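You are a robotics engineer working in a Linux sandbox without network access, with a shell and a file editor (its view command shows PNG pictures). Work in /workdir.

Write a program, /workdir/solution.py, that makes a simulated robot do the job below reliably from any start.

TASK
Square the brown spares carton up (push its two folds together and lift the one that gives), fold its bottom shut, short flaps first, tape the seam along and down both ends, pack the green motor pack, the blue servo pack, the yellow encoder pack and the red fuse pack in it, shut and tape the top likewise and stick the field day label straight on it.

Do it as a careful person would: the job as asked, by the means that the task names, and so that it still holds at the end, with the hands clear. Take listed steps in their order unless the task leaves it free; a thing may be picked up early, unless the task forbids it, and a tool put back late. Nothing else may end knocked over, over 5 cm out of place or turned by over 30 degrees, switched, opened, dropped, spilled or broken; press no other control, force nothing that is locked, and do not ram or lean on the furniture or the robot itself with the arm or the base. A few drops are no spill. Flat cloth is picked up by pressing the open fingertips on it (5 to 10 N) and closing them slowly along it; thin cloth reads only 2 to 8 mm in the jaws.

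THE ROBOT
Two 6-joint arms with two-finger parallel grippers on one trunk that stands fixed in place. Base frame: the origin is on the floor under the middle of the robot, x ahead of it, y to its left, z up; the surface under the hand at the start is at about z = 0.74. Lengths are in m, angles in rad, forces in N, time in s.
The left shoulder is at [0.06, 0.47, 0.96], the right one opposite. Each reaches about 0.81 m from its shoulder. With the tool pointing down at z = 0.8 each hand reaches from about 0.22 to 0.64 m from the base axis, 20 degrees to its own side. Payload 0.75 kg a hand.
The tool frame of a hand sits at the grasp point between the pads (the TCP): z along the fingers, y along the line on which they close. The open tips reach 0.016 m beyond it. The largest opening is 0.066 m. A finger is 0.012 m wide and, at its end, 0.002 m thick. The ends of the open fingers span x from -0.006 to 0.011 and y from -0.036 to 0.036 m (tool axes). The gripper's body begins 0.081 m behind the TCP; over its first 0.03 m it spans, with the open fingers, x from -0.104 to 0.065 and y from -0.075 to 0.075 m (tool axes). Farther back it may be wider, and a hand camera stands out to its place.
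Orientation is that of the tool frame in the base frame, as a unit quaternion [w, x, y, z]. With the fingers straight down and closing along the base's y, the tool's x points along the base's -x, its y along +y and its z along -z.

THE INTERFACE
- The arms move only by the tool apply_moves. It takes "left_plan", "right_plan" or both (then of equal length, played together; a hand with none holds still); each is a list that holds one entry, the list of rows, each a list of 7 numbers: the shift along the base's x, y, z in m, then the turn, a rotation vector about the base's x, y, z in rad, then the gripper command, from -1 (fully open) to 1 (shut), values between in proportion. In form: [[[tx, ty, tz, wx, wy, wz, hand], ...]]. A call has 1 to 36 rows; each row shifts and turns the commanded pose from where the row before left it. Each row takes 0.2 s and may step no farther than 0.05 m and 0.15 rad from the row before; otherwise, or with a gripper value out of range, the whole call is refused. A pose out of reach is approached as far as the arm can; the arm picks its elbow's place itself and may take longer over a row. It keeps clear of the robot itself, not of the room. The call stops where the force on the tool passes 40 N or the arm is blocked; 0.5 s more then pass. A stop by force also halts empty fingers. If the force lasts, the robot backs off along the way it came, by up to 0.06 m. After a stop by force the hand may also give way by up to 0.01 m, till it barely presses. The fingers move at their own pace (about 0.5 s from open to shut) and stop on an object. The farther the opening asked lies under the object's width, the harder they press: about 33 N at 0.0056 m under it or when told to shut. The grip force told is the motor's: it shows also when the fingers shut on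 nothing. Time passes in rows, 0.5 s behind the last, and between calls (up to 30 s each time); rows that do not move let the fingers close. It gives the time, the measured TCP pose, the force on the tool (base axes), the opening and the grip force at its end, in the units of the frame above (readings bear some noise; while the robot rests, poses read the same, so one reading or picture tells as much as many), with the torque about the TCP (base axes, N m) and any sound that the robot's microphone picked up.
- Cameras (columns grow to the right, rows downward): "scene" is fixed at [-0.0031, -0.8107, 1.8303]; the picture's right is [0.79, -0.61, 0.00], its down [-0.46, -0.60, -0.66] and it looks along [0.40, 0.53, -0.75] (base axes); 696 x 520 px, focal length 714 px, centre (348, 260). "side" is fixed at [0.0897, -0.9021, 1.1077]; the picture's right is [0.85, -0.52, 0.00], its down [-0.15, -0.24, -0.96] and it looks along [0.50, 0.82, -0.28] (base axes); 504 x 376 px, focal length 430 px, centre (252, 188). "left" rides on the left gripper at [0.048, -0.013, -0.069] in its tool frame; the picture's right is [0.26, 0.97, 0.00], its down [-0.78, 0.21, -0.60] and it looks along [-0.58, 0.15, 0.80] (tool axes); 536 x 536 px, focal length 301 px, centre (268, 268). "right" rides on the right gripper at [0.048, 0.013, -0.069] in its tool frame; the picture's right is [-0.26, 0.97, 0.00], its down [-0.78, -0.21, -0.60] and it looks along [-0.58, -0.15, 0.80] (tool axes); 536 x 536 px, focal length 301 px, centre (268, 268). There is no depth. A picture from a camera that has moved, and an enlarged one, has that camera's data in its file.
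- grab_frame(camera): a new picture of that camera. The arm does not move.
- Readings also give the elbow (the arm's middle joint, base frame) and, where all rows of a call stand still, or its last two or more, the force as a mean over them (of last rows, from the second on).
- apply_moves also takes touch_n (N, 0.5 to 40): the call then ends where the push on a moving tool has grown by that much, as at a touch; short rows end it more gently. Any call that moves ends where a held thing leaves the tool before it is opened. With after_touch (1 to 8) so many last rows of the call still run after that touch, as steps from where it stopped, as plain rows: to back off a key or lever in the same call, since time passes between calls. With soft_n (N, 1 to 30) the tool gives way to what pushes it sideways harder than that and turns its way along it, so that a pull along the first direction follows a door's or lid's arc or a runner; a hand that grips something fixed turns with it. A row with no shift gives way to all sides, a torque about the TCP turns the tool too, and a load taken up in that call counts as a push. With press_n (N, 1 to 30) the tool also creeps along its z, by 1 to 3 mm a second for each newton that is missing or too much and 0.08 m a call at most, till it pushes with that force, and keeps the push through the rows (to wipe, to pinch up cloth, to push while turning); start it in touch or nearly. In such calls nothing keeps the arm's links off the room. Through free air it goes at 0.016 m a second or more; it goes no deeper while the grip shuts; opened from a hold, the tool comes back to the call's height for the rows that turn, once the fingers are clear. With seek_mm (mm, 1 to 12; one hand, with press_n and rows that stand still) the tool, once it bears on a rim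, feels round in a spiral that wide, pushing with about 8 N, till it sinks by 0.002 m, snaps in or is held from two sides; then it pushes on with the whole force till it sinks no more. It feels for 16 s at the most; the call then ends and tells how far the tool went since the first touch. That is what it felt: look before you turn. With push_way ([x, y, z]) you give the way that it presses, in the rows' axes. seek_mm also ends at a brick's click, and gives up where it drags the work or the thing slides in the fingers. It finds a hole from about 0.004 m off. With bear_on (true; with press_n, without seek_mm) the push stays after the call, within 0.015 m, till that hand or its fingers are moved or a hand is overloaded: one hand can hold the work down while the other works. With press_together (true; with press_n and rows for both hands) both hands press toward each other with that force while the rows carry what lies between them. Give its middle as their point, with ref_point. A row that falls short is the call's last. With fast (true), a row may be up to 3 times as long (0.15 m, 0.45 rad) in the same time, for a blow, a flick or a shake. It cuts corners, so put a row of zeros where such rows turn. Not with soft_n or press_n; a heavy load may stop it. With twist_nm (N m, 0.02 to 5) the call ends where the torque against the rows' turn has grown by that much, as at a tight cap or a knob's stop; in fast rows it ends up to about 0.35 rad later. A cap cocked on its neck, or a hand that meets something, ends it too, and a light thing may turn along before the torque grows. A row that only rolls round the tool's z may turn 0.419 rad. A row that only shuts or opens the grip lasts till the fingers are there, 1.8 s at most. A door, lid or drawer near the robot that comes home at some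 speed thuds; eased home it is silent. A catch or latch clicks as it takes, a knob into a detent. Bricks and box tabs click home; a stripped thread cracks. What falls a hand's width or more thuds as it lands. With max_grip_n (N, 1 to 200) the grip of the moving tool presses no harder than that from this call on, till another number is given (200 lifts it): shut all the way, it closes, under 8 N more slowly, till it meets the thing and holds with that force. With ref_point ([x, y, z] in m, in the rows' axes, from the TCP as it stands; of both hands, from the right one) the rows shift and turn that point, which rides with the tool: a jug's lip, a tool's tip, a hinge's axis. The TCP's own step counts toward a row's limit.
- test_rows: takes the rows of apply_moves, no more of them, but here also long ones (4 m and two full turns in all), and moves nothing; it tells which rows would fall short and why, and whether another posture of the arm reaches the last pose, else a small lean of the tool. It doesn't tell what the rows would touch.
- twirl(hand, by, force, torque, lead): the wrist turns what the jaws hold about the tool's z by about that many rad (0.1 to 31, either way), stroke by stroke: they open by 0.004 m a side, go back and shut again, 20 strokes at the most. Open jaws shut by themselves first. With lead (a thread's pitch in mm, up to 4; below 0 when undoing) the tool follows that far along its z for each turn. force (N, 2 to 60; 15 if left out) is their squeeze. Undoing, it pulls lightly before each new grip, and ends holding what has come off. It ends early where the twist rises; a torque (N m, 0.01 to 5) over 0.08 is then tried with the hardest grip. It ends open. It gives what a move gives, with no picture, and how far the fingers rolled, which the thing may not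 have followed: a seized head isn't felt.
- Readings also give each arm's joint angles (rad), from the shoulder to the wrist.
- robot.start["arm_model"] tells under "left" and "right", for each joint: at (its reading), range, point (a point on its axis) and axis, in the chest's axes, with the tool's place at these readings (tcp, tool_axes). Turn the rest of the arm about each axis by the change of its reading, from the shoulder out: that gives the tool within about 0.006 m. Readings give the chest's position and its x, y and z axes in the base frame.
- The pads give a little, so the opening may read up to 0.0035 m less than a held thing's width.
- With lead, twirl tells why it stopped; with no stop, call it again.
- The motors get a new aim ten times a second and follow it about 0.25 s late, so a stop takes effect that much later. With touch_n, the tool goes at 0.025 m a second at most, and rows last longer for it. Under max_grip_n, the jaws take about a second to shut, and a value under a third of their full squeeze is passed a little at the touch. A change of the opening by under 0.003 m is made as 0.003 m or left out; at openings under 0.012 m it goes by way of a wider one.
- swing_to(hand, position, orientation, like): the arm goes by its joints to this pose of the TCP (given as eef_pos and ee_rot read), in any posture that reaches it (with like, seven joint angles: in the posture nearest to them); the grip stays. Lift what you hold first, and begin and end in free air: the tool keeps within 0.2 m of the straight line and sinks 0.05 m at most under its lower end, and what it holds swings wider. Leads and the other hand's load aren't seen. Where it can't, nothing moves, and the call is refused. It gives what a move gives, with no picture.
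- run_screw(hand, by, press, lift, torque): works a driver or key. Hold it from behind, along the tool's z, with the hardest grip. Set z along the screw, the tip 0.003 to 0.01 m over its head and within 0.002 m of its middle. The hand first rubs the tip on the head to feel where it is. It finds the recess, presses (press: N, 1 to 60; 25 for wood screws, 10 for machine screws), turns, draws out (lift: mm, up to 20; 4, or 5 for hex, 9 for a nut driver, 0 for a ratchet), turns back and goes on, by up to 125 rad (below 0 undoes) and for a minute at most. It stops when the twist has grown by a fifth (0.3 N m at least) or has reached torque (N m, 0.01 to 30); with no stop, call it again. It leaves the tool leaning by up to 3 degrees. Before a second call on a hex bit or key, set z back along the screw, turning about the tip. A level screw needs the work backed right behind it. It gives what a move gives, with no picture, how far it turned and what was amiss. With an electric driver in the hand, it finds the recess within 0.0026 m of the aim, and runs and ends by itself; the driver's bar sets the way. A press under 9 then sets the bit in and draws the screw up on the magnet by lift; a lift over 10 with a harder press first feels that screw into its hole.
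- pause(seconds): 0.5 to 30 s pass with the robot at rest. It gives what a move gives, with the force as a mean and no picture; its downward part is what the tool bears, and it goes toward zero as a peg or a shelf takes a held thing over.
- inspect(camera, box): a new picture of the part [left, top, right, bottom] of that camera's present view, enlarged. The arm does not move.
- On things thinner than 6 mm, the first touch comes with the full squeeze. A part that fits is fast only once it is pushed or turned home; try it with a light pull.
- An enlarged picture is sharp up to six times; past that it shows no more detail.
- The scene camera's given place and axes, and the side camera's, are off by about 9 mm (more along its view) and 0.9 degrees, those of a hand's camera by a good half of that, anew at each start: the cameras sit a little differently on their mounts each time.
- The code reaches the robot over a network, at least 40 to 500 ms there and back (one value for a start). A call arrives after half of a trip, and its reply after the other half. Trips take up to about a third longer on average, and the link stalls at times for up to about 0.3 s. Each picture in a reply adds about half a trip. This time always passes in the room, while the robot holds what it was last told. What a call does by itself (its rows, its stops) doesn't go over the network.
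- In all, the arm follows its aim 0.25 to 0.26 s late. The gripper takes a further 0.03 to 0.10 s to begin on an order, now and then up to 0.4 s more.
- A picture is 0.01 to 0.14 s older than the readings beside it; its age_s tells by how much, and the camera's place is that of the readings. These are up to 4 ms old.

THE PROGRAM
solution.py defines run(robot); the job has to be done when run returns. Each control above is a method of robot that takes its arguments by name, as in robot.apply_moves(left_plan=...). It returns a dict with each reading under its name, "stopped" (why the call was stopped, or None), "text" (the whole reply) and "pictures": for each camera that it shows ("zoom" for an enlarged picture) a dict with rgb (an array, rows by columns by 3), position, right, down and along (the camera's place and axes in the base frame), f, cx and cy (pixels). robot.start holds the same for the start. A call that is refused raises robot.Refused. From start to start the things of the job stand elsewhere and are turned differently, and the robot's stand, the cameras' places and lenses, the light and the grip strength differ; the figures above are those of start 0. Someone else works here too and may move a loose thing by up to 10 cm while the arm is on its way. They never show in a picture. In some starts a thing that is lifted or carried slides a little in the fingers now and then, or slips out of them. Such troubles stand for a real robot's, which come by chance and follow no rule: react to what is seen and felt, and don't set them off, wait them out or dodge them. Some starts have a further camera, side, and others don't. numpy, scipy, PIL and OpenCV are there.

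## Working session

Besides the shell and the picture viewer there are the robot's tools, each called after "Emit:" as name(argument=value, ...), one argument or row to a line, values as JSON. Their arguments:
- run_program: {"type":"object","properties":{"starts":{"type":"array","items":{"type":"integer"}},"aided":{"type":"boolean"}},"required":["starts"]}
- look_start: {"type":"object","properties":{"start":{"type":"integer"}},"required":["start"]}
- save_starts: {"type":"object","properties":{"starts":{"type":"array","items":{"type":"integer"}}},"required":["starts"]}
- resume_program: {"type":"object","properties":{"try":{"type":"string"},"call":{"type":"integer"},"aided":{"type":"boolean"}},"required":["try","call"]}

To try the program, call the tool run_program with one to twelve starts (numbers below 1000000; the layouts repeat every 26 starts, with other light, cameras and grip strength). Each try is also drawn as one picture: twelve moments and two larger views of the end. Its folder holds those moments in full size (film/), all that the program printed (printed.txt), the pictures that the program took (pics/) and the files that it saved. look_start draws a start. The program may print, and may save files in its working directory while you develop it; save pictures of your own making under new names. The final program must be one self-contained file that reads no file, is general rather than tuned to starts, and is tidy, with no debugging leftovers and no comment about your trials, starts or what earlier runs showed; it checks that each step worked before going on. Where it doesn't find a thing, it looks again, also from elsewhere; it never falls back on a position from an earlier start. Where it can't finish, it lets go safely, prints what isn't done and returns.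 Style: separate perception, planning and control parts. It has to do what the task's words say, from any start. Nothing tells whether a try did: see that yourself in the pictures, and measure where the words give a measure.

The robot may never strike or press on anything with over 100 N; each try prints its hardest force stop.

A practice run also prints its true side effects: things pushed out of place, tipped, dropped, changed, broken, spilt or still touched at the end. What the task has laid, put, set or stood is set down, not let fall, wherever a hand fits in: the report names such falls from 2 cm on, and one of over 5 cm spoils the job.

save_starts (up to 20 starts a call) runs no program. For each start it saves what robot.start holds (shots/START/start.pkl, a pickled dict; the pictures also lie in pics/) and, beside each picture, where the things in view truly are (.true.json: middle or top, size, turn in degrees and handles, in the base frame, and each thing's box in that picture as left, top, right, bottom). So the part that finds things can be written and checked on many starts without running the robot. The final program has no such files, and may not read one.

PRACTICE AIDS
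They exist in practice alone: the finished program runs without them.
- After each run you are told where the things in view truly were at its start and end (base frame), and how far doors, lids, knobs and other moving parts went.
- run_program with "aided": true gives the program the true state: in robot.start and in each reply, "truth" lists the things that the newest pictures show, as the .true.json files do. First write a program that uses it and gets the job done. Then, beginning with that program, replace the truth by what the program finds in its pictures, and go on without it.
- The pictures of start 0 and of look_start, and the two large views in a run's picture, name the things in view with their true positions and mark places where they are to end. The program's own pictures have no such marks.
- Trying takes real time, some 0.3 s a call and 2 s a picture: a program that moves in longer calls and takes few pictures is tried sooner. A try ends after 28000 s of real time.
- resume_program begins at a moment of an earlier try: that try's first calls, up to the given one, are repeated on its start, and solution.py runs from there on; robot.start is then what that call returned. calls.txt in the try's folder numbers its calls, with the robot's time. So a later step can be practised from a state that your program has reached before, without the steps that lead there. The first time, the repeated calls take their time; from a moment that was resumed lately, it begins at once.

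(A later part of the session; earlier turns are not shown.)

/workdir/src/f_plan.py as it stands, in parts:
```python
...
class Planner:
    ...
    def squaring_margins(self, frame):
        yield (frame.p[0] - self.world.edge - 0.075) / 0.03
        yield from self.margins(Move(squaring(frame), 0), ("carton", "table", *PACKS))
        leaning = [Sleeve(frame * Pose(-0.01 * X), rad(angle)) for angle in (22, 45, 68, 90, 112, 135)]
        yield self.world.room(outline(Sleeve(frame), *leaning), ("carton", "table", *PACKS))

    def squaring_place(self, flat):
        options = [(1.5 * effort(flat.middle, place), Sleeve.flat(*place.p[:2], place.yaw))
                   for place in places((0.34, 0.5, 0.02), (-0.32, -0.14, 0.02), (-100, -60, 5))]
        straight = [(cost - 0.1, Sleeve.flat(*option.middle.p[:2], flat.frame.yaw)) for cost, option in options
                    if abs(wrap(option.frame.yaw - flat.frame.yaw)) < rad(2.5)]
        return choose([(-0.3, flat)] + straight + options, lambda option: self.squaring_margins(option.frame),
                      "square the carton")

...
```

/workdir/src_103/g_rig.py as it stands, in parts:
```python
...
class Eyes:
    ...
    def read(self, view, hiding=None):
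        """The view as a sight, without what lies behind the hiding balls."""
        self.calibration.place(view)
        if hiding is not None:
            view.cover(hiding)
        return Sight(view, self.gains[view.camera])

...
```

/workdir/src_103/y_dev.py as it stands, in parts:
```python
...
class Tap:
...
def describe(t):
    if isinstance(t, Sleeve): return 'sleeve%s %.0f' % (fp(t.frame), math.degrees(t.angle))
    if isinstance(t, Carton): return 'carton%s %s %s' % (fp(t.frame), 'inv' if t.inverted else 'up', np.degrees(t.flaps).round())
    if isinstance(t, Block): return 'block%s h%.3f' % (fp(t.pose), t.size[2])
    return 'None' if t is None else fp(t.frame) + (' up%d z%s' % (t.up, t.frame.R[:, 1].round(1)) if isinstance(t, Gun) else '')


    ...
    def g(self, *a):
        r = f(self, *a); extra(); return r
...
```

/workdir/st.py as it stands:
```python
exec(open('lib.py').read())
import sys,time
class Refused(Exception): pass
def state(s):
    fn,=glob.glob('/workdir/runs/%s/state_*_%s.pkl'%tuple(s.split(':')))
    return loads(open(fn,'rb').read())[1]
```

```bash
cd /workdir; sed -n 290,328p src/f_plan.py; grep -n "class Sleeve" -A62 src/b_things.py; cat t61.py; cat dry.sh; cat dry2.py
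```

```text
                    continue
            if stop == last:
                return [at(stop)[0] for stop in stops]
            reached.add(stop)
            onward = [(stop[0] + 1, *spot) for spot in spots + [last[1:]] if math.dist(spot, stop[1:]) < 0.07]
            for step in ([last] if stop[0] == turns else onward) + [(0, *spot) for spot in spots if stop == first]:
                if step == last or at(step)[1] > 0.1:
                    heapq.heappush(queue, (cost + 0.25 - 0.1 * at(step)[1] + math.dist(step[1:], stop[1:]), stops + [step]))
        raise Trouble("there is no room to turn the flat carton")

    @staticmethod
    def can(plan, *arguments):
        try:
            plan(*arguments)
        except Trouble:
            return False
        return True

    # ---- the carton between both hands

    def both_ends(self, start, goal, roll, lift, gap, without):
        """Both hands' move between two axes of the carton, and its margin. Shut fingers may meet the ends askew."""
        def margins(paths):
            return self.margins(Move(paths, gap), ("carton", *without))

        force = 14 if self.world.packed else 8
        styles = list(itertools.product((0, 20, -20, 40, -40), (13, 17, 24, 30, 36), [0], [0.17]) if roll else
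                      itertools.product([0], (17, 35, 56), [0] if gap else (0, 20, -20, 40, -40), (0.17, 0.09)))
        paths = {side: choose([(0.005 * abs(aside + skew) + 0.006 * tilt * bool(roll) - over,
                                carrying(side, start, goal, roll, lift, force, first + aside, tilt, skew, over))
                               for first in (0, 180) for aside, tilt, skew, over in styles],
                              lambda path: margins({side: path}), "carry the carton") for side in SIDES}
        return Move(paths, gap), min(margins(paths))

    def rolling(self, carton, goal, rolls, without=()):
        """The move that rolls the carton over to an axis by one of these angles, clear of what stands round; and its margin."""
        start = clamp_axis(carton)
        balls = swept(outline(carton), [start.inv()])

73:class Sleeve:
74-    """The lying carton, with its short walls raised by an angle.
75-
76-    Its frame is on the table under the long wall that lies on it: x runs to the fold that lifts, y to the top end.
77-    """
78-
79-    def __init__(self, frame, angle=FLAT):
80-        self.frame, self.angle = frame, angle
81-        self.rise = SHORT * vec(math.cos(angle), 0, math.sin(angle))
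82-        self.middle = frame * Pose(X * self.rise[0] / 2)
83-
84-    @classmethod
85-    def flat(cls, x, y, yaw):
86-        return cls(flat_pose(x, y, TABLE, yaw) * Pose(-X * SHORT / 2))
87-
88-    def pieces(self):
89-        """The corners of its walls and of its flaps."""
90-        half = LONG / 2 + BOARD * math.sin(self.angle)
91-        return [self.frame([vec(x, y, z) + k * self.rise for x in (-length, length) for y in (-width, width)
92-                            for z in (0, 2 * BOARD + 0.001) for k in (0, 1)])
93-                for length, width in ((half, TALL / 2), (half - 0.003, TALL / 2 + FLAP - 0.001))]
94-
95-    def blocks(self):
96-        across = (-TALL / 2 - FLAP, TALL / 2 + FLAP)
97-        return ([Block.spanning(self.frame * Pose(k * self.rise), (-END, END), across, (0, 2 * BOARD)) for k in (0, 1)]
98-                + [Block.spanning(self.frame * Pose((x, 0, BOARD), turn(Y, -self.angle)), (0, SHORT), across, (-BOARD, BOARD))
99-                   for x in (-LONG / 2, LONG / 2)])
100-
101-
102-SHORT_FLAPS, LONG_FLAPS = [0, 1], [2, 3]
103-
104-
105-class Carton:
106-    """The standing carton. Its frame is on the table under its middle: x across the seam, y along it.
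107-
108-    The upper flaps' angles (0 upright, a quarter turn shut) are those at +y, -y, +x and -x. The flaps whose numbers are
109-    in unsure have been bent since they were last seen.
110-    """
111-
112-    unsure = ()
113-
114-    def __init__(self, frame, inverted, flaps, unsure=()):
115-        self.frame, self.inverted, self.flaps, self.unsure = frame, inverted, np.array(flaps, float), unsure
116-        self.hinge = TALL + (FLAP if inverted else BOARD / 2)
117-        self.top = self.hinge + BOARD / 2
118-
119-    def moved(self, frame):
120-        return Carton(frame, self.inverted, self.flaps, self.unsure)
121-
122-    def folded(self, *degrees):
123-        return Carton(self.frame, self.inverted, np.radians(degrees))
124-
125-    def bent(self, flaps, angle):
126-        """The carton with these flaps taken to be at an angle, till they are seen."""
127-        return Carton(self.frame, self.inverted, np.where(np.isin(range(4), flaps), angle, self.flaps),
128-                      sorted({*self.unsure, *flaps}))
129-
130-    def holds(self, block):
131-        return bool(self.blocks()[0].distance(block.pose.p) < 0)
132-
133-    def blocks(self):
134-        """Its body, and its upper flaps."""
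135-        parts = [Block.spanning(self.frame, (-SIDE, SIDE), (-END, END), (0, self.hinge))]
exec(open('st.py').read())
for s in sys.argv[1:]:
    J=state(s); P=J.planner; axis=J.work.shifted(Z*(FLAP+TALL/2))
    mv,m=P.rolling(J.carton,axis,(90,)); print(s,'margin',round(m,2),fp(J.work))
    for side,p in mv.paths.items():
        print(' ',side,[ (q.p.round(3),q.R[:,2].round(2),q.R[:,1].round(2)) for q in (p[3],p[12])])
cd /workdir; export OMP_NUM_THREADS=1 OPENBLAS_NUM_THREADS=1; python3 dry2.py ${1:-0 2 3 5 8 9} > /tmp/a.txt 2>&1 & python3 dry2.py ${2:-11 12 13 17 20 24} > /tmp/b.txt 2>&1; wait; cat /tmp/a.txt /tmp/b.txt | cut -c1-260
exec(open('lib.py').read())
import sys,time
stat={}
def callers(): return [f.name for f in traceback.extract_stack()[:-2]]
def play(self,paths):
    tr={s:self[s].track(p) for s,p in paths.items()}
    n=max(len(t) for t in tr.values()); stat['t']+=0.2*n+0.7
    for k in range(0,n,2):
        B=[J.planner.balls(s,[self[s].model.chain(tr[s][min(k,len(tr[s])-1)] if s in tr else self[s].q)[0]],self[s].gap,J.hands.held[s]) for s in SIDES]
        d=apart(*B)
        if d<stat['apart'][0]: stat['apart']=(round(d,3),[c for c in callers() if c not in('go','swing')][-2:])
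    for s,p in paths.items():
        a=self[s]; dq=np.abs(np.diff(np.vstack([a.q,tr[s]]),axis=0)).max()
        if dq>stat['dq'][0]: stat['dq']=(round(dq,2),[c for c in callers() if c not in('go','swing')][-2:])
        a.read=tr[s][-1]-a.offsets; a.aim=p[-1]; g=(1-a.jaws)*MAX_GAP/2; c=callers()
        if c[-1]=='set_jaws': a.gap=g+(0.007 if c[-2]=='take' else 0.017 if c[-2]=='take_gun' else 0)
def jump(self,side,q):
    a=self[side]; a.read=q-a.offsets; a.aim=a.pose; stat['t']+=4; stat['jumps'].append(side[0]+('!' if J.hands.held[side] is not None else ''))
def pause(self,s): stat['t']+=s
Rig.play,Rig.jump,Rig.pause=play,jump,pause
def sights_(self,c): stat['pics']+=len(c); return [1]*len(c)
Scout.sights=sights_; Job.sight_gun=lambda s:None; tape_shown=lambda *a:True; Scout.find=staticmethod(lambda s,n,g=None:copy.copy(g)); shown_in_place=lambda *a:True
seen=set(); find_label=lambda s,p:p
def find_pack(s,n,levels):
    b=J.things[n]; first=(st,n) not in seen; seen.add((st,n))
    return Block(b.pose.shifted(J.carton.frame.R[:,1]*(-0.016 if first and os.environ.get('OFF') else 0)),b.size)
def survey_(self):
    self.planner.world=(lambda e,t,c:World(e,t,c[c[:,2]<TABLE+0.28]))(*pickle.load(open('cal/w%d.pkl'%st,'rb')))
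    self.planner.world.things['gun']=Gun(self.planner.world.things['gun'].frame)
    for s in SIDES: jump(self.rig,s,self.rig[s].model.rate(surveying(s,self.rig[s].model.shoulder)[-1:],self.rig[s].q)[1])
Scout.survey=survey_
for st in ([int(a) for a in sys.argv[1:]] or SV):
    stat=dict(t=0,pics=0,apart=(1,),dq=(0,),jumps=[]); J=Job(NS(start=start(st),Refused=KeyboardInterrupt)); t=time.time(); r='ok'
    for w,step in J.steps():
        try: step()
        except Trouble as e:
            r='%s: %s %s'%(w,e,[f.name for f in traceback.extract_tb(e.__traceback__)][1:]); tb=e.__traceback__
            while tb:
                if tb.tb_frame.f_code.co_name=='route' and 'floor' in tb.tb_frame.f_locals:
                    L=tb.tb_frame.f_locals; r+=' needed %.3f here %.3f goal %.3f'%(L['floor'],L['clearance'](L['here'],L['here']),L['clearance'](L['goal'],L['goal']))
                    b=J.planner.balls(L['side'],[L['model'].chain(np.array(L[k]))[0] for k in ('here','goal')],L['gap'],L['held']); print('apart',apart(b,L['others']),np.array([L[k] for k in ('here','goal')]),[L['model'].chain(np.array(L[k]))[0].p for k in ('here','goal')], 'other',J.rig[OTHER[L['side']]].aim.p)
                tb=tb.tb_next
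            break
    stat['t']=round(stat['t']); stat['jumps']=''.join(stat['jumps']); print(st,r,*stat.values(),'cpu%.0f'%(time.time()-t),flush=True)
```

```bash
cd /workdir; for s in 27 29 31 42 44 47 49 51; do echo == $s; grep -n "raise_walls" runs/104_start$s/log.txt | grep -v "reach\|approach\|settle" | awk 'length($0)>0' | tail -8 | cut -c1-200 | sed 's/apply//; s/attempt\/square\/raise_walls//; s/square\/raise_walls\/push/push/'; done
```

```text
== 27
165:145  [('l', 9), ('r', 9)] t=242.2 push |l p[0.489 0.017 0.749] e[15 13  0] f[-1 14  0] g0 |r p[ 0.484 -0.375  0.76 ] e[-9 16  4] f[  2 -13  -3] g0
166:146  [('l', 21), ('r', 21)] t=247.2 push |l p[0.49  0.019 0.749] e[15 14  0] f[4 4 7] g0 |r p[ 0.487 -0.351  0.832] e[-5 18  5] f[ 1 -6 -2] g0
167:147  [('l', 18), ('r', 18)] t=251.5 push |l p[0.488 0.018 0.749] e[14 13  0] f[2 2 7] g0 |r p[ 0.485 -0.234  0.905] e[-1  3  2] f[-5 -4  1] g0
168:148  [('r', 4)] t=253.1  |r p[ 0.485 -0.239  0.904] e[-1 -2 -1] f[ 1 -3 15] g0
169:149  [('l', 8)] t=255.4  |l p[0.465 0.149 0.886] e[-2  0 -3] f[ 4 -2 -2] g0
170:150  [('r', 11)] t=258.4  |r p[ 0.483 -0.139  0.863] e[ 2 -6  0] f[-5 -8 13] g0
171:151 pause {'seconds': 8} t=267.1 square/raise_walls/pause |l p[0.463 0.15  0.887] e[-4  1 -2] f[ 2 -2 -2] g0 |r p[ 0.483 -0.138  0.863] e[ 3 -5  0] f[-2 -6 13] g0
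172:152  [('r', 21)] t=272.1  |r p[ 0.486 -0.244  0.983] e[ 0 -1 -2] f[ 0  0 -3] g0
== 29
271:243  [('l', 9), ('r', 9)] t=375.8 push |l p[ 0.412 -0.033  0.755] e[11  7  0] f[-4 16  1] g0 |r p[ 0.431 -0.421  0.765] e[-11  12   3] f[  1 -15   1] g0
272:244  [('l', 21), ('r', 21)] t=380.7 push |l p[ 0.413 -0.031  0.754] e[11  8  0] f[2 5 8] g0 |r p[ 0.434 -0.397  0.836] e[-6 15  3] f[ 3 -6 -1] g0
273:245  [('l', 18), ('r', 18)] t=384.9 push |l p[ 0.412 -0.032  0.754] e[11  7  0] f[-1  5 10] g0 |r p[ 0.428 -0.276  0.91 ] e[2 4 1] f[-3 -2  0] g0
274:246  [('r', 4)] t=386.4  |r p[ 0.426 -0.279  0.907] e[ 0  1 -1] f[ 0 -2 18] g0
275:247  [('l', 8)] t=388.7  |l p[0.388 0.102 0.891] e[ 1 -2 -4] f[ 3 -2 -2] g0
276:248  [('r', 11)] t=391.5  |r p[ 0.424 -0.19   0.867] e[  8 -14   1] f[ -5 -12  18] g0
277:249 pause {'seconds': 8} t=400.2 square/raise_walls/pause |l p[0.387 0.103 0.891] e[ 0 -1 -3] f[ 2 -2 -2] g0 |r p[ 0.424 -0.189  0.866] e[  9 -12   0] f[ -4 -10  17] g0
278:250  [('r', 21)] t=405.0  |r p[ 0.428 -0.286  0.989] e[ 2 -1  0] f[ 1  0 -3] g0
== 31
275:247  [('l', 13), ('r', 13)] t=454.2 push |l p[ 0.457 -0.008  0.756] e[11  9  0] f[1 2 9] g0 |r p[ 0.402 -0.412  0.76 ] e[ 1 -1  0] f[-2  0  2] g0
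296:266  [('l', 3), ('r', 3)] t=487.1  |l p[0.461 0.016 0.77 ] e[2 3 3] f[-4  4  3] g0 |r p[ 0.398 -0.418  0.769] e[ 0 -1  2] f[-2  1  2] g0
297:267  [('l', 3), ('r', 3)] t=488.5  |l p[0.461 0.017 0.756] e[2 3 4] f[-9 11 10] g0 |r p[ 0.398 -0.418  0.755] e[ 0 -1  3] f[-7 -1 16] g0
298:268  [('l', 1)] t=489.5  |l p[0.46  0.017 0.756] e[ 0  3 -4] f[-1  1 -3] g0
301:271  [('l', 2)] t=492.9  |l p[0.46  0.001 0.756] e[3 3 0] f[-1  2 11] g0
302:272  [('l', 9), ('r', 9)] t=495.5 push |l p[0.467 0.005 0.756] e[10  7  0] f[-2 12  1] g0 |r p[ 0.395 -0.378  0.764] e[-7 16  5] f[  0 -10  -2] g0
303:273  [('l', 21), ('r', 21)] t=500.5 push |l p[0.469 0.007 0.756] e[12  9  1] f[4 5 8] g0 |r p[ 0.407 -0.368  0.833] e[2 5 4] f[-1 -9 -1] g0
304:274  [('l', 13), ('r', 13)] t=503.9 push |l p[0.468 0.007 0.756] e[11  9  0] f[ 0  3 10] g0 |r p[ 0.402 -0.394  0.758] e[0 1 0] f[-2  0  1] g0
== 42
204:183  [('l', 9), ('r', 9)] t=309.9 push |l p[0.361 0.067 0.753] e[3 4 1] f[-7 17  1] g0 |r p[ 0.534 -0.285  0.759] e[-9  2 -2] f[  9 -16   0] g0
205:184  [('l', 21), ('r', 21)] t=314.8 push |l p[0.362 0.068 0.752] e[4 5 0] f[-5 10 11] g0 |r p[ 0.527 -0.259  0.835] e[-6  9  4] f[ 6 -7  0] g0
206:185  [('l', 18), ('r', 18)] t=319.2 push |l p[0.362 0.069 0.752] e[4 5 0] f[-7 11 17] g0 |r p[ 0.468 -0.146  0.908] e[-3  5  1] f[ 1 -2 -3] g0
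207:186  [('r', 4)] t=320.7  |r p[ 0.469 -0.148  0.906] e[-2  3 -1] f[ 1 -1 17] g0
208:187  [('l', 8)] t=323.3  |l p[0.289 0.19  0.893] e[-1  0  1] f[ 2 -3 -2] g0
209:188  [('r', 11)] t=326.2  |r p[ 0.421 -0.061  0.863] e[-1 -2 -1] f[-3 -8 12] g0
210:189 pause {'seconds': 8} t=335.0 square/raise_walls/pause |l p[0.288 0.192 0.893] e[-2  1  0] f[ 1 -2  0] g0 |r p[ 0.422 -0.061  0.862] e[ 0 -2 -3] f[-2 -5 12] g0
211:190  [('r', 21)] t=339.9  |r p[ 0.475 -0.155  0.982] e[ 2  1 -4] f[ 1  0 -2] g0
== 44
281:253  [('l', 2)] t=416.1  |l p[0.48  0.19  0.751] e[ 2  1 -1] f[2 1 6] g0
282:254  [('l', 2), ('r', 2)] t=417.2 push |l p[0.479 0.19  0.751] e[ 2  1 -1] f[0 2 3] g0 |r p[ 0.37  -0.176  0.808] e[0 5 4] f[-2 -2  1] g0
283:255  [('l', 21), ('r', 21)] t=422.1 push |l p[0.479 0.19  0.75 ] e[ 1  1 -1] f[1 1 6] g0 |r p[ 0.41  -0.042  0.906] e[1 2 5] f[-7 -9  2] g0
284:256  [('r', 4)] t=423.5  |r p[ 0.408 -0.044  0.905] e[-1  0  0] f[ 0 -1 16] g0
285:257  [('l', 8)] t=425.7  |l p[0.52  0.328 0.889] e[ 2  1 -3] f[ 1  0 -2] g0
286:258  [('r', 11)] t=428.6  |r p[0.437 0.055 0.863] e[-2 -1  0] f[ -5 -10  13] g0
287:259 pause {'seconds': 8} t=437.3 square/raise_walls/pause |l p[0.52  0.329 0.892] e[2 1 1] f[ 2  0 -2] g0 |r p[0.437 0.057 0.863] e[-2  0  0] f[-4 -5 12] g0
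288:260  [('r', 21)] t=442.1  |r p[ 0.408 -0.05   0.981] e[ 0 -2 -4] f[ 1  1 -2] g0
== 47
270:241  [('l', 9), ('r', 9)] t=457.2 push |l p[0.417 0.028 0.754] e[ 9  9 -1] f[ 1 12  2] g0 |r p[ 0.419 -0.365  0.765] e[-8 12  3] f[  4 -16  -2] g0
271:242  [('l', 21), ('r', 21)] t=462.5 push |l p[0.418 0.03  0.754] e[11 11 -1] f[0 7 7] g0 |r p[ 0.422 -0.342  0.835] e[-4 13  3] f[ 0 -6 -1] g0
272:243  [('l', 18), ('r', 18)] t=467.1 push |l p[0.418 0.029 0.754] e[10 10  0] f[-2  7 11] g0 |r p[ 0.421 -0.22   0.909] e[1 3 1] f[-3 -3  0] g0
273:244  [('r', 4)] t=468.8  |r p[ 0.422 -0.223  0.909] e[ 2 -1  1] f[ 2 -1 18] g0
274:245  [('l', 8)] t=471.4  |l p[0.4   0.163 0.891] e[ 0 -1 -4] f[ 3 -2 -2] g0
275:246  [('r', 11)] t=474.6  |r p[ 0.417 -0.121  0.867] e[ 3 -2  1] f[-4 -7 17] g0
276:247 pause {'seconds': 8} t=483.6 square/raise_walls/pause |l p[0.399 0.164 0.892] e[-1  1 -2] f[ 3 -1 -2] g0 |r p[ 0.418 -0.12   0.867] e[ 4 -1  2] f[-3 -4 16] g0
277:248  [('r', 21)] t=488.8  |r p[ 0.421 -0.228  0.986] e[ 1  0 -1] f[ 0  0 -3] g0
== 49
167:148  [('l', 9), ('r', 9)] t=255.3 push |l p[0.371 0.061 0.754] e[6 4 0] f[-4 15  1] g0 |r p[ 0.469 -0.316  0.763] e[-10   8   2] f[  6 -16   0] g0
168:149  [('l', 21), ('r', 21)] t=260.3 push |l p[0.371 0.063 0.754] e[6 6 0] f[-2  8  8] g0 |r p[ 0.466 -0.29   0.836] e[-6 12  4] f[ 4 -7  0] g0
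169:150  [('l', 18), ('r', 18)] t=264.7 push |l p[0.372 0.063 0.754] e[7 6 0] f[-3  8 14] g0 |r p[ 0.434 -0.171  0.91 ] e[-1  5  2] f[-3 -4  1] g0
170:151  [('r', 4)] t=266.3  |r p[ 0.436 -0.177  0.909] e[ 1 -1 -1] f[ 4 -1 16] g0
171:152  [('l', 8)] t=268.8  |l p[0.324 0.196 0.894] e[-1  2  0] f[ 3 -2 -1] g0
172:153  [('r', 11)] t=271.8  |r p[ 0.406 -0.079  0.867] e[ 1 -2 -1] f[-4 -7 13] g0
173:154 pause {'seconds': 8} t=280.5 square/raise_walls/pause |l p[0.322 0.196 0.895] e[-2  2  1] f[ 2 -2 -2] g0 |r p[ 0.407 -0.078  0.867] e[ 2 -1 -1] f[-3 -7 13] g0
174:155  [('r', 21)] t=285.5  |r p[ 0.436 -0.181  0.989] e[ 0  0 -1] f[ 0  0 -2] g0
== 51
164:145  [('l', 9), ('r', 9)] t=272.4 push |l p[0.411 0.059 0.753] e[7 5 0] f[-4 14  0] g0 |r p[ 0.511 -0.318  0.763] e[-8  8  2] f[  7 -15  -1] g0
165:146  [('l', 21), ('r', 21)] t=277.5 push |l p[0.412 0.061 0.753] e[ 7  7 -1] f[-3  9  9] g0 |r p[ 0.508 -0.291  0.838] e[-5 13  6] f[ 7 -6  0] g0
166:147  [('l', 18), ('r', 18)] t=282.0 push |l p[0.413 0.061 0.753] e[8 7 0] f[-2  6 12] g0 |r p[ 0.473 -0.173  0.911] e[-2  5  3] f[-4 -4  1] g0
167:148  [('r', 4)] t=283.8  |r p[ 0.474 -0.178  0.91 ] e[-1  0  0] f[ 4  0 13] g0
168:149  [('l', 8)] t=286.4  |l p[0.363 0.193 0.892] e[ 0  1 -1] f[ 3 -2 -1] g0
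169:150  [('r', 11)] t=289.5  |r p[ 0.447 -0.081  0.869] e[ 2 -3  1] f[-3 -7 15] g0
170:151 pause {'seconds': 8} t=298.5 square/raise_walls/pause |l p[0.36  0.193 0.893] e[-2  2 -1] f[ 1 -2 -1] g0 |r p[ 0.447 -0.08   0.868] e[ 3 -2  1] f[-1 -4 14] g0
171:152  [('r', 21)] t=303.6  |r p[ 0.477 -0.184  0.989] e[ 1 -1  0] f[ 0  1 -2] g0
```

```bash
cd /workdir; grep -n "raise_walls\|^#" runs/104_start44/log.txt | sed -n 1,200p | grep -v "reach\|approach\|settle" | awk '/STEP 2/{f=1} f' | head -34 | cut -c1-200 | sed 's/apply//; s/attempt\/square\/raise_walls//; s/square\/raise_walls\/push/push/'; cat runs/104_start*/printed.txt | cut -c1-150
```

```text
130:# STEP 2 squaring the carton up 113
135:# find_sleeve  sleeve(0.406 -0.086 -97.0) 2 0.2s TRUE in [0.366, -0.083, 0.818] y-96.0 tNone bb=0 bw=178 fb=0 ft=0 lb=0 lt=0 lw=2 rb=0 rw=2
143:125  [('l', 3), ('r', 3)] t=201.5  |l p[0.426 0.055 0.77 ] e[1 0 2] f[-1  3  2] g0 |r p[ 0.373 -0.377  0.769] e[ 1 -1  1] f[-2  0  2] g0
144:126  [('l', 3), ('r', 3)] t=202.7  |l p[0.426 0.056 0.751] e[ 0  2 -1] f[-3  2  2] g0 |r p[ 0.372 -0.378  0.751] e[-1 -1 -1] f[-2  1  3] g0
145:127  [('l', 1)] t=203.6  |l p[0.425 0.056 0.754] e[ 0  1 -2] f[ 0  0 -4] g0
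148:130  [('l', 2)] t=206.5  |l p[0.422 0.04  0.751] e[-1  1  0] f[-4  5 12] g0
149:131  [('l', 9), ('r', 9)] t=209.0 push |l p[0.432 0.046 0.752] e[9 7 1] f[ 1 11 -1] g0 |r p[ 0.374 -0.342  0.764] e[-1 13  8] f[ -2 -11  -3] g0
150:132  [('l', 21), ('r', 21)] t=213.9 push |l p[0.433 0.048 0.752] e[10  9  0] f[2 7 6] g0 |r p[ 0.379 -0.328  0.832] e[1 5 5] f[-1 -9 -1] g0
151:133  [('l', 13), ('r', 13)] t=217.2 push |l p[0.432 0.047 0.75 ] e[ 8  8 -1] f[ 0  3 12] g0 |r p[ 0.375 -0.355  0.755] e[0 0 0] f[-1  0  2] g0
152:# TROUBLE the fold doesn't give
164:# find_sleeve  sleeve(0.414 -0.073 -99.9) 2 0.2s TRUE in [0.373, -0.067, 0.818] y-99.0 tNone bb=0 bw=178 fb=0 ft=0 lb=0 lt=0 lw=2 rb=0 rw=2
172:152  [('l', 3), ('r', 3)] t=246.7  |l p[0.444 0.067 0.77 ] e[3 1 3] f[-4  2  2] g0 |r p[ 0.366 -0.362  0.768] e[ 0 -1  0] f[-2  1  2] g0
173:153  [('l', 3), ('r', 3)] t=248.0  |l p[0.442 0.067 0.751] e[ 1  1 -1] f[-5  4  4] g0 |r p[ 0.367 -0.364  0.751] e[ 0 -2 -1] f[-3  0  4] g0
174:154  [('l', 1)] t=248.8  |l p[0.442 0.067 0.754] e[ 1  1 -1] f[ 1  0 -3] g0
177:157  [('l', 2)] t=251.8  |l p[0.438 0.051 0.751] e[0 1 0] f[-4  4 13] g0
178:158  [('l', 9), ('r', 9)] t=254.2 push |l p[0.446 0.058 0.751] e[8 8 0] f[-1 12  1] g0 |r p[ 0.37  -0.326  0.763] e[ 0 14  9] f[ -2 -11   1] g0
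179:159  [('l', 21), ('r', 21)] t=259.3 push |l p[0.448 0.059 0.751] e[10  9  0] f[2 7 7] g0 |r p[ 0.376 -0.311  0.83 ] e[2 8 4] f[ 0 -9 -1] g0
180:160  [('l', 13), ('r', 13)] t=262.7 push |l p[0.447 0.058 0.751] e[9 7 0] f[-1  3 10] g0 |r p[ 0.368 -0.34   0.752] e[-2  0 -1] f[0 0 1] g0
181:# TROUBLE the fold doesn't give
193:# find_sleeve  sleeve(0.421 -0.061 -102.2) 5 0.2s TRUE in [0.381, -0.052, 0.818] y-102.0 tNone bb=0 bt=0 bw=174 fb=0 lb=0 lw=5 rb=0 rt=0 rw=5
201:179  [('l', 3), ('r', 3)] t=292.9  |l p[0.458 0.079 0.768] e[4 1 1] f[-3  2  1] g0 |r p[ 0.363 -0.347  0.766] e[ 1  0 -1] f[-2  0  2] g0
202:180  [('l', 3), ('r', 3)] t=294.2  |l p[0.456 0.08  0.751] e[ 2  2 -1] f[-3  3  2] g0 |r p[ 0.363 -0.348  0.751] e[ 1 -1 -1] f[-4 -1  7] g0
203:181  [('l', 1)] t=295.0  |l p[0.455 0.079 0.754] e[ 2  1 -1] f[ 1 -1 -3] g0
206:184  [('l', 2)] t=298.0  |l p[0.45  0.066 0.751] e[0 3 0] f[-4  5 12] g0
207:185  [('l', 9), ('r', 9)] t=300.4 push |l p[0.456 0.07  0.751] e[5 7 0] f[ 0 11 -1] g0 |r p[ 0.369 -0.311  0.769] e[ 2 14 10] f[ -2 -10  -2] g0
208:186  [('l', 21), ('r', 21)] t=305.3 push |l p[0.458 0.069 0.751] e[7 7 0] f[6 4 3] g0 |r p[ 0.373 -0.293  0.836] e[ 1 11  5] f[-2 -6 -2] g0
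209:187  [('l', 18), ('r', 18)] t=309.6 push |l p[0.457 0.069 0.75 ] e[ 7  7 -1] f[ 4  0 10] g0 |r p[ 0.401 -0.172  0.909] e[1 3 2] f[-4 -4  0] g0
210:188  [('r', 4)] t=311.0  |r p[ 0.394 -0.179  0.893] e[ -5  -4 -12] f[ 0 -1  3] g0
211:189  [('l', 8)] t=313.2  |l p[0.48  0.204 0.889] e[-1  1 -2] f[ 0  0 -2] g0
212:190  [('r', 11)] t=316.1  |r p[ 0.413 -0.075  0.85 ] e[ -8  -2 -14] f[-4 -2  1] g0
213:191 pause {'seconds': 8} t=324.8 square/raise_walls/pause |l p[0.481 0.204 0.892] e[0 1 1] f[ 2 -1 -2] g0 |r p[ 0.414 -0.073  0.85 ] e[ -7  -1 -14] f[-1 -2  0] g0
214:192  [('r', 21)] t=329.6  |r p[ 0.399 -0.181  0.984] e[ 0 -2 -2] f[ 1  0 -3] g0
221:# find_sleeve  sleeve(0.438 0.067 -105.6) 20 0.1s TRUE in [0.392, 0.065, 0.83] y-105.0 tNone bb=0 bt=0 bw=153 fb=1 lb=0 lt=0 lw=27 rb=0 rw=27
222:# TROUBLE the carton doesn't stay square
Trouble in folding its bottom shut: a short flap doesn't stay down.
Trouble in taping its bottom: the tape doesn't run all along the seam and down both ends.
Trouble in taping its bottom: stopped in row 7 (right hand): the held thing left the tool; the commanded pose is now the measured one.
Trouble in packing the green pack: the hand doesn't get down to the green pack.
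Trouble in packing the green pack: stopped in row 5 (right hand): the held thing left the tool; the commanded pose is now the measured one.
Trouble in packing the green pack: there is no room or no reach to take the green pack.
Trouble in squaring the carton up: the fold doesn't give.
Trouble in squaring the carton up: the fold doesn't give.
Trouble in squaring the carton up: the carton doesn't stay square.
Trouble in squaring the carton up: a move of the left arm is out of reach.
Trouble in squaring the carton up: a move of the left arm is out of reach.
FAILED at 2 275
Trouble in squaring the carton up: the fold doesn't give.
Trouble in squaring the carton up: the fold doesn't give.
Trouble in squaring the carton up: the fold doesn't give.
Trouble in squaring the carton up: the fold doesn't give.
Trouble in squaring the carton up: the fold doesn't give.
FAILED at 2 279
Trouble in squaring the carton up: the fold doesn't give.
Trouble in squaring the carton up: the fold doesn't give.
Trouble in taping its bottom: the tape doesn't run all along the seam and down both ends.
Trouble in taping its bottom: the tape doesn't run all along the seam and down both ends.
Trouble in packing the green pack: the hand doesn't get down to the green pack.
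Trouble in packing the green pack: the hand doesn't get down to the green pack.
Trouble in squaring the carton up: the fold doesn't give.
Trouble in squaring the carton up: the fold doesn't give.
Trouble in squaring the carton up: the carton doesn't stay square.
Trouble in squaring the carton up: the carton doesn't stay square.
Trouble in folding its bottom shut: the carton is not to be seen.
Trouble in folding its bottom shut: the carton is not to be seen.
Trouble in making room: the flat carton doesn't get to its place.
Trouble in making room: the flat carton doesn't get to its place.
Trouble in making room: the flat carton doesn't get to its place.
Trouble in making room: the flat carton doesn't get to its place.
Trouble in making room: the jaws missed the yellow pack.
FAILED at 1 548
Trouble in making room: stopped in row 11 (right hand): the held thing left the tool; the commanded pose is now the measured one.
Trouble in squaring the carton up: the fold doesn't give.
Trouble in squaring the carton up: the fold doesn't give.
Trouble in folding its bottom shut: the hands haven't got the carton between them.
Trouble in folding its bottom shut: the hands haven't got the carton between them.
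Trouble in folding its bottom shut: the hands haven't got the carton between them.
done 798 1393.3
Trouble in folding its bottom shut: the hands haven't got the carton between them.
Trouble in folding its bottom shut: the hands haven't got the carton between them.
Trouble in folding its bottom shut: the hands haven't got the carton between them.
Trouble in folding its bottom shut: the hands haven't got the carton between them.
Trouble in folding its bottom shut: the hands haven't got the carton between them.
FAILED at 4 408
```

```bash
cd /workdir; cat > t63.py <<'E'
exec(open('st.py').read())
import glob
fs=sorted(glob.glob('runs/104_start45/state_01_*.pkl'),key=lambda f:int(f.split('_')[-1][:-4]))
for f in fs[:14]:
    n=f.split('_')[-1][:-4]; J=state('104_start45:'+n); P=J.planner; c=J.carton
    t=time.time(); g=P.squaring_place(c)
    print(n,describe(c),np.round(list(P.squaring_margins(c.frame)),2),'->',describe(g),np.round(list(P.squaring_margins(g.frame)),2),'%.1fs'%(time.time()-t))
E
python3 t63.py; for s in 44 47 51; do grep -n "stand/carry\|^# find_carton\|STEP 4" runs/104_start$s/log.txt | head -9 | cut -c1-230; done
```

```text
48 sleeve(0.463 -0.106 -84.0) 2 [ 1.81  1.43  1.98  1.    7.99 -1.13  9.58  1.  ] -> sleeve(0.447 -0.105 -95.0) 2 [1.25 1.09 2.89 1.   8.55 1.   6.93 1.  ] 0.5s
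63 sleeve(0.463 -0.106 -84.0) 2 [ 1.81  1.43  1.98  1.    7.99 -1.13  9.58  1.  ] -> sleeve(0.447 -0.105 -95.0) 2 [1.25 1.09 2.89 1.   8.55 1.   6.93 1.  ] 0.5s
80 sleeve(0.463 -0.106 -84.0) 2 [ 1.81  1.43  1.98  1.    7.99 -1.13  9.58  1.  ] -> sleeve(0.447 -0.105 -95.0) 2 [1.25 1.09 2.89 1.   8.55 1.   6.93 1.  ] 0.5s
96 sleeve(0.454 -0.101 -97.9) 2 [1.5  0.85 3.   0.92 8.51 1.   6.56 0.26] -> sleeve(0.447 -0.105 -95.0) 2 [1.25 1.09 2.89 1.   8.55 1.   6.93 1.  ] 0.2s
107 sleeve(0.450 -0.108 -98.0) 2 [1.36 0.84 3.03 1.   8.42 1.   6.35 0.46] -> sleeve(0.447 -0.105 -95.0) 2 [1.25 1.09 2.89 1.   8.55 1.   6.93 1.  ] 0.1s
118 sleeve(0.455 -0.102 -98.0) 2 [1.54 0.82 2.99 0.84 8.48 1.   6.58 0.21] -> sleeve(0.447 -0.105 -95.0) 2 [1.25 1.09 2.89 1.   8.55 1.   6.93 1.  ] 0.2s
129 sleeve(0.447 -0.107 -98.3) 3 [1.28 0.86 3.06 1.   8.43 1.   6.19 0.52] -> sleeve(0.447 -0.105 -95.0) 2 [1.25 1.09 2.89 1.   8.55 1.   6.93 1.  ] 0.1s
140 sleeve(0.456 -0.102 -98.0) 2 [1.58 0.8  2.98 0.79 8.48 1.   6.62 0.16] -> sleeve(0.447 -0.105 -95.0) 2 [1.25 1.09 2.89 1.   8.55 1.   6.93 1.  ] 0.2s
151 sleeve(0.452 -0.105 -98.2) 3 [1.44 0.82 3.02 0.93 8.44 1.   6.42 0.37] -> sleeve(0.447 -0.105 -95.0) 2 [1.25 1.09 2.89 1.   8.55 1.   6.93 1.  ] 0.2s
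162 sleeve(0.451 -0.107 -98.4) 3 [1.4  0.8  3.04 0.92 8.42 1.   6.3  0.34] -> sleeve(0.447 -0.105 -95.0) 2 [1.25 1.09 2.89 1.   8.55 1.   6.93 1.  ] 0.2s
177 sleeve(0.453 -0.098 -98.4) 2 [1.48 0.86 3.04 0.88 8.54 1.   6.39 0.2 ] -> sleeve(0.447 -0.105 -95.0) 2 [1.25 1.09 2.89 1.   8.55 1.   6.93 1.  ] 0.2s
189 sleeve(0.450 -0.106 -97.9) 2 [1.35 0.87 3.02 1.   8.46 1.   6.38 0.51] -> sleeve(0.447 -0.105 -95.0) 2 [1.25 1.09 2.89 1.   8.55 1.   6.93 1.  ] 0.1s
200 sleeve(0.454 -0.105 -97.9) 3 [1.5  0.82 2.99 0.91 8.45 1.   6.56 0.31] -> sleeve(0.447 -0.105 -95.0) 2 [1.25 1.09 2.89 1.   8.55 1.   6.93 1.  ] 0.2s
211 sleeve(0.450 -0.106 -98.6) 3 [1.36 0.81 3.06 0.95 8.42 1.   6.22 0.38] -> sleeve(0.447 -0.105 -95.0) 2 [1.25 1.09 2.89 1.   8.55 1.   6.93 1.  ] 0.1s
322:# find_carton  carton(0.377 0.066 73.0) inv [0. 0. 0. 0.] 0.1s TRUE in [0.389, 0.133, 0.818] y-104.0 tNone bb=1 bt=0 bw=136 fb=0 lb=0 lt=0 lw=43 rb=0 rt=0 rw=43
324:# STEP 4 folding its bottom shut 292
329:# find_carton  None 0.1s TRUE in [0.389, 0.133, 0.818] y-104.0 tNone bb=1 bt=0 bw=136 lb=0 lw=43 rb=0 rt=0 rw=43
334:# find_carton  None 0.1s TRUE in [0.389, 0.133, 0.818] y-104.0 tNone bb=1 bt=0 bw=136 rb=0 rw=43
339:# find_carton  None 0.2s TRUE in [0.389, 0.133, 0.818] y-104.0 tNone bb=1 bw=136 lb=0 lt=0 lw=43 rb=0
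368:# find_carton  None 0.2s TRUE in [0.389, 0.133, 0.818] y-104.0 tNone bb=1 bt=0 bw=136 fb=0 ft=1 lb=0 lt=0 lw=43
379:# find_carton  None 0.1s TRUE in [0.389, 0.133, 0.818] y-104.0 tNone bb=1 bt=0 bw=136 lb=0 lw=43 rb=0 rt=0 rw=43
384:# find_carton  None 0.1s TRUE in [0.389, 0.133, 0.818] y-104.0 tNone bb=1 bt=0 bw=136 rb=0 rw=43
389:# find_carton  None 0.2s TRUE in [0.389, 0.133, 0.818] y-104.0 tNone bb=1 bw=136 lb=0 lt=0 lw=43 rb=0
310:# find_carton  carton(0.365 -0.151 24.7) inv [0. 0. 0. 0.] 0.1s TRUE in [0.365, -0.165, 0.818] y-63.0 tNone bb=0 bt=0 bw=89 lb=0 lt=0 lw=90 rb=0 rw=90
312:# STEP 4 folding its bottom shut 279
317:# find_carton  carton(0.364 -0.154 23.5) inv [0. 0. 0. 0.] 0.1s TRUE in [0.365, -0.165, 0.818] y-63.0 tNone bb=0 bt=0 bw=89 lb=0 lt=0 lw=90 rb=0 rw=90
347:# find_carton  carton(0.348 -0.095 22.4) inv [0. 0. 0. 0.] 0.1s TRUE in [0.334, -0.104, 0.818] y-66.0 tNone bb=0 bt=0 bw=108 fb=0 lb=1 lt=0 lw=71 rb=1 rw=71
352:# find_carton  carton(0.347 -0.119 21.8) inv [0. 0. 0. 0.] 0.1s TRUE in [0.334, -0.104, 0.818] y-66.0 tNone bb=0 bt=0 bw=108 lb=1 lt=0 lw=71 rb=1 rw=71
375:# find_carton  carton(0.311 -0.038 14.2) inv [0. 0. 0. 0.] 0.1s TRUE in [0.311, -0.057, 0.818] y-66.0 tNone bb=0 bt=0 bw=115 fb=0 lb=1 lt=0 lw=64 rb=1 rw=64
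380:# find_carton  carton(0.336 -0.058 28.0) inv [0. 0. 0. 0.] 0.1s TRUE in [0.311, -0.057, 0.818] y-66.0 tNone bb=0 bt=0 bw=115 lb=1 lt=0 lw=64 rb=1 rw=64
204:# find_carton  carton(0.385 -0.152 23.3) inv [0. 0. 0. 0.] 0.1s TRUE in [0.39, -0.17, 0.818] y-61.0 tNone bb=0 bt=0 bw=88 lb=0 lt=0 lw=91 rb=0 rw=91
206:# STEP 4 folding its bottom shut 183
211:# find_carton  carton(0.379 -0.158 21.6) inv [0. 0. 0. 0.] 0.1s TRUE in [0.39, -0.17, 0.818] y-61.0 tNone bb=0 bt=0 bw=88 lb=0 lt=0 lw=91 rb=0 rw=91
237:# find_carton  carton(0.353 -0.114 15.7) inv [0. 0. 0. 0.] 0.1s TRUE in [0.354, -0.113, 0.818] y-69.0 tNone bb=0 bt=0 bw=104 fb=0 lb=1 lt=0 lw=75 rb=1 rw=75
242:# find_carton  carton(0.359 -0.135 18.0) inv [0. 0. 0. 0.] 0.1s TRUE in [0.354, -0.113, 0.818] y-69.0 tNone bb=0 bt=0 bw=104 lb=1 lt=0 lw=75 rb=1 rw=75
266:# find_carton  carton(0.425 -0.119 30.2) inv [0. 0. 0. 0.] 0.1s TRUE in [0.413, -0.118, 0.818] y-58.0 tNone bb=0 bt=0 bw=106 fb=0 lb=1 lt=0 lw=73 rb=1 rw=73
296:# find_carton  carton(0.383 -0.059 19.9) inv [0. 0. 0. 0.] 0.1s TRUE in [0.382, -0.067, 0.818] y-60.0 tNone bb=0 bt=0 bw=109 fb=0 lb=1 lt=0 lw=70 rb=1 rw=70
301:# find_carton  carton(0.394 -0.078 29.1) inv [0. 0. 0. 0.] 0.1s TRUE in [0.382, -0.067, 0.818] y-60.0 tNone bb=0 bt=0 bw=109 fb=0 lb=1 lt=0 lw=70 rb=1 rw=70
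329:# find_carton  carton(0.354 0.039 27.6) inv [0. 0. 0. 0.] 0.1s TRUE in [0.342, 0.033, 0.818] y-64.0 tNone bb=0 bt=0 bw=127 fb=0 lb=1 lt=0 lw=52 rb=1 rw=52
```

```bash
cd /workdir; for s in 44 47 51 49 27 42; do echo == $s; awk '/STEP 3/{f=1} /STEP 4/{f=0} f' runs/104_start$s/log.txt | grep -v "travel\|grab_\|swing" | cut -c1-190 | sed 's/apply//; s/attempt\/stand\/carry//'; done
```

```text
== 44
# STEP 3 standing it bottom up 266
277  [('l', 6), ('r', 6)] t=468.5 g/carry/reach |l p[0.458 0.223 0.838] e[0 0 1] f[-4  1  1] g45 |r p[ 0.387 -0.068  0.838] e[-2  0  2] f[-2 -2  2] g45
278  [('r', 1)] t=469.4 carry/reach/settle |r p[ 0.389 -0.068  0.835] e[ 1  0 -1] f[-3 -2  1] g45
279  [('l', 7), ('r', 7)] t=471.5 stand/g/carry |l p[0.453 0.206 0.827] e[1 5 1] f[ 2 11  1] g45 |r p[ 0.399 -0.047  0.826] e[5 0 1] f[ -7 -14   2] g45
280  [('l', 36), ('r', 36)] t=479.6 stand/g/carry |l p[ 0.337 -0.05   0.942] e[ 4 -3 10] f[-1  4  2] g45 |r p[ 0.438 -0.261  0.932] e[-12  16   0] f[ 0  1 -2] g45
281  [('l', 1), ('r', 1)] t=480.4 stand/g/carry |l p[ 0.334 -0.058  0.94 ] e[ 4 -2  9] f[-1  3  2] g45 |r p[ 0.439 -0.267  0.933] e[-13  17   0] f[ 0  0 -2] g45
282  [('l', 9), ('r', 9)] t=483.1 stand/g/carry |l p[ 0.331 -0.061  0.877] e[ 2 -5 12] f[-2  1  3] g45 |r p[ 0.439 -0.267  0.867] e[-13  17   1] f[-3 -1  1] g45
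283  [('l', 13), ('r', 13)] t=486.4 stand/g/carry |l p[ 0.309 -0.022  1.039] e[ 0 -1  1] f[ 0  0 -3] g45 |r p[ 0.471 -0.318  1.038] e[ 0  0 -1] f[ 1  0 -2] g45
# find_carton  carton(0.377 0.066 73.0) inv [0. 0. 0. 0.] 0.1s TRUE in [0.389, 0.133, 0.818] y-104.0 tNone bb=1 bt=0 bw=136 fb=0 lb=0 lt=0 lw=43 rb=0 rt=0 rw=43
292 inspe {'camera': 'scene', 'box': [117, 141, 383, 339]} t=497.4 g/<lambda>/snap
== 47
# STEP 3 standing it bottom up 254
264  [('l', 6), ('r', 6)] t=516.7 g/carry/reach |l p[0.415 0.051 0.836] e[2 3 1] f[-3  2  2] g45 |r p[ 0.43  -0.249  0.84 ] e[1 0 1] f[-4  0  2] g45
265  [('l', 1), ('r', 1)] t=517.8 carry/reach/settle |l p[0.413 0.048 0.833] e[ 0  0 -2] f[0 0 1] g45 |r p[ 0.429 -0.249  0.837] e[ 0  0 -2] f[1 0 1] g45
266  [('l', 7), ('r', 7)] t=520.4 stand/g/carry |l p[0.416 0.027 0.825] e[3 1 1] f[-3 13  0] g45 |r p[ 0.432 -0.232  0.828] e[ 3 -5 -1] f[ -2 -12   2] g45
267  [('l', 31), ('r', 31)] t=527.6 stand/g/carry |l p[ 0.341 -0.036  0.908] e[ 2 -4  6] f[-3  5  2] g45 |r p[ 0.473 -0.233  0.899] e[-10  14  -1] f[ 6 -2 -2] g45
268  [('l', 5), ('r', 5)] t=529.7 stand/g/carry |l p[ 0.338 -0.037  0.873] e[-1 -5  8] f[-5  7  2] g45 |r p[ 0.477 -0.235  0.868] e[-6 11  4] f[-2 -4  5] g44
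269  [('l', 13), ('r', 13)] t=533.4 stand/g/carry |l p[0.315 0.001 1.035] e[-1  0 -2] f[ 0  0 -3] g45 |r p[ 0.507 -0.279  1.034] e[ 0  0 -2] f[ 0  0 -2] g45
# find_carton  carton(0.365 -0.151 24.7) inv [0. 0. 0. 0.] 0.1s TRUE in [0.365, -0.165, 0.818] y-63.0 tNone bb=0 bt=0 bw=89 lb=0 lt=0 lw=90 rb=0 rw=90
279 inspe {'camera': 'scene', 'box': [110, 119, 421, 352]} t=547.6 g/<lambda>/snap
== 51
# STEP 3 standing it bottom up 158
168  [('l', 6), ('r', 6)] t=331.4 g/carry/reach |l p[0.394 0.08  0.835] e[ 1 -1  1] f[-1  2  3] g45 |r p[ 0.486 -0.208  0.841] e[ 2 -3  4] f[-4 -1  2] g44
169  [('r', 1)] t=332.5 carry/reach/settle |r p[ 0.484 -0.205  0.834] e[ 0  0 -2] f[-1  1  2] g44
170  [('l', 7), ('r', 7)] t=334.8 stand/g/carry |l p[0.402 0.058 0.83 ] e[ 2 -1  6] f[-6 12  0] g45 |r p[ 0.478 -0.186  0.823] e[ 0 -2 -3] f[  3 -10   1] g44
171  [('l', 31), ('r', 31)] t=342.1 stand/g/carry |l p[ 0.369 -0.043  0.907] e[ 2 -3  7] f[-2  5  2] g45 |r p[ 0.494 -0.243  0.897] e[-10  16  -3] f[ 7 -1 -2] g44
172  [('l', 5), ('r', 5)] t=344.1 stand/g/carry |l p[ 0.367 -0.042  0.873] e[ 0 -3  9] f[-6  9  4] g45 |r p[ 0.502 -0.252  0.869] e[-2  7  5] f[-3 -6  6] g44
173  [('l', 13), ('r', 13)] t=347.7 stand/g/carry |l p[ 0.344 -0.009  1.034] e[-2 -3 -2] f[-1  0 -3] g45 |r p[ 0.528 -0.294  1.033] e[ 2 -1 -3] f[ 1  0 -3] g44
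# find_carton  carton(0.385 -0.152 23.3) inv [0. 0. 0. 0.] 0.1s TRUE in [0.39, -0.17, 0.818] y-61.0 tNone bb=0 bt=0 bw=88 lb=0 lt=0 lw=91 rb=0 rw=91
183 inspe {'camera': 'scene', 'box': [135, 153, 467, 401]} t=362.6 g/<lambda>/snap
== 49
# STEP 3 standing it bottom up 161
171  [('l', 6), ('r', 6)] t=310.2 g/carry/reach |l p[0.352 0.083 0.835] e[0 1 1] f[-2  2  2] g45 |r p[ 0.45  -0.2    0.836] e[1 2 2] f[-4 -1  2] g45
172  [('r', 1)] t=311.2 carry/reach/settle |r p[ 0.449 -0.202  0.834] e[1 0 0] f[2 0 2] g45
173  [('l', 7), ('r', 7)] t=313.4 stand/g/carry |l p[0.359 0.059 0.831] e[ 0 -3  7] f[-5 12 -1] g45 |r p[ 0.443 -0.183  0.823] e[ 1 -3 -1] f[  3 -10   1] g45
174  [('l', 31), ('r', 31)] t=320.5 stand/g/carry |l p[ 0.339 -0.034  0.904] e[ 0 -2  2] f[-6  8  2] g45 |r p[ 0.484 -0.247  0.901] e[0 0 0] f[ 3 -5 -2] g45
175  [('l', 5), ('r', 5)] t=322.3 stand/g/carry |l p[ 0.338 -0.034  0.869] e[-1 -2  4] f[-7  9  3] g45 |r p[ 0.484 -0.247  0.87 ] e[0 0 4] f[-1 -6  6] g45
176  [('l', 13), ('r', 13)] t=325.7 stand/g/carry |l p[0.317 0.001 1.035] e[ 1  0 -3] f[ 0  0 -2] g45 |r p[ 0.508 -0.28   1.035] e[ 1  0 -2] f[ 0  0 -2] g45
# find_carton  carton(0.406 -0.134 39.6) inv [0. 0. 0. 0.] 0.1s TRUE in [0.394, -0.128, 0.911] y-53.0 tNone bb=0 bw=95 fb=0 ft=0 lb=0 lt=0 lw=84 rb=0 rw=84
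185 inspe {'camera': 'scene', 'box': [246, 122, 546, 346]} t=337.4 g/<lambda>/snap
== 27
# STEP 3 standing it bottom up 158
168  [('l', 6), ('r', 6)] t=296.4 g/carry/reach |l p[0.472 0.037 0.837] e[ 0 -1  3] f[-3  3  2] g45 |r p[ 0.489 -0.262  0.836] e[0 0 2] f[-4 -1  2] g45
169  [('l', 1), ('r', 1)] t=297.4 carry/reach/settle |l p[0.472 0.039 0.833] e[ 0  0 -1] f[ 1 -1  1] g45 |r p[ 0.489 -0.262  0.834] e[ 0 -1  0] f[-4  0  1] g45
170  [('l', 7), ('r', 7)] t=299.6 stand/g/carry |l p[0.475 0.017 0.825] e[1 1 1] f[-5 12  2] g45 |r p[ 0.489 -0.243  0.825] e[ 2 -3  1] f[ -4 -10   3] g45
171  [('l', 31), ('r', 31)] t=306.6 stand/g/carry |l p[ 0.361 -0.041  0.901] e[-1 -2  1] f[-6  9  0] g45 |r p[ 0.5   -0.266  0.9  ] e[ 1 -6 -1] f[ 5 -7 -2] g45
172  [('l', 5), ('r', 5)] t=308.3 stand/g/carry |l p[ 0.36  -0.042  0.866] e[-2 -3  2] f[-7 11  1] g45 |r p[ 0.5   -0.265  0.869] e[ 2 -5  4] f[-1 -8  5] g45
173  [('l', 13), ('r', 13)] t=311.7 stand/g/carry |l p[ 0.343 -0.006  1.036] e[2 0 0] f[ 0 -1 -2] g45 |r p[ 0.519 -0.295  1.036] e[-1 -1 -1] f[ 1  0 -2] g45
# find_carton  carton(0.422 -0.147 33.5) inv [0. 0. 0. 0.] 0.1s TRUE in [0.423, -0.146, 0.911] y-57.0 tNone bb=0 bw=90 fb=0 ft=0 lb=0 lt=0 lw=89 rb=0 rw=89
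182 inspe {'camera': 'scene', 'box': [268, 100, 558, 316]} t=323.9 g/<lambda>/snap
== 42
# STEP 3 standing it bottom up 196
206  [('l', 6), ('r', 6)] t=363.8 g/carry/reach |l p[0.344 0.084 0.834] e[1 0 0] f[-1  2  2] g45 |r p[ 0.482 -0.184  0.837] e[ 1 -1  2] f[-5 -2  3] g45
207  [('r', 1)] t=364.7 carry/reach/settle |r p[ 0.481 -0.183  0.834] e[0 0 0] f[1 0 1] g45
208  [('l', 7), ('r', 7)] t=366.9 stand/g/carry |l p[0.354 0.062 0.83 ] e[ 1 -2  6] f[-6 11  0] g45 |r p[ 0.473 -0.168  0.824] e[ 2 -4 -1] f[  7 -10   0] g45
209  [('l', 31), ('r', 31)] t=373.9 stand/g/carry |l p[ 0.361 -0.04   0.9  ] e[-2 -1  0] f[-6 10  2] g45 |r p[ 0.499 -0.26   0.898] e[-1 -1 -2] f[12 -6 -3] g45
210  [('l', 5), ('r', 5)] t=375.6 stand/g/carry |l p[ 0.361 -0.042  0.867] e[-2 -2  3] f[-7 11  4] g45 |r p[ 0.5   -0.26   0.867] e[ 0 -1  3] f[-1 -9  5] g45
211  [('l', 13), ('r', 13)] t=378.9 stand/g/carry |l p[ 0.34  -0.006  1.033] e[-1  0 -3] f[-1  1 -3] g45 |r p[ 0.522 -0.292  1.033] e[ 0  1 -3] f[ 0  0 -2] g45
# find_carton  carton(0.426 -0.146 34.9) inv [0. 0. 0. 0.] 0.1s TRUE in [0.427, -0.147, 0.911] y-57.0 tNone bb=0 bw=91 fb=0 ft=0 lb=0 lt=0 lw=88 rb=0 rw=88
221 inspe {'camera': 'scene', 'box': [223, 97, 528, 325]} t=391.7 g/<lambda>/snap
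```

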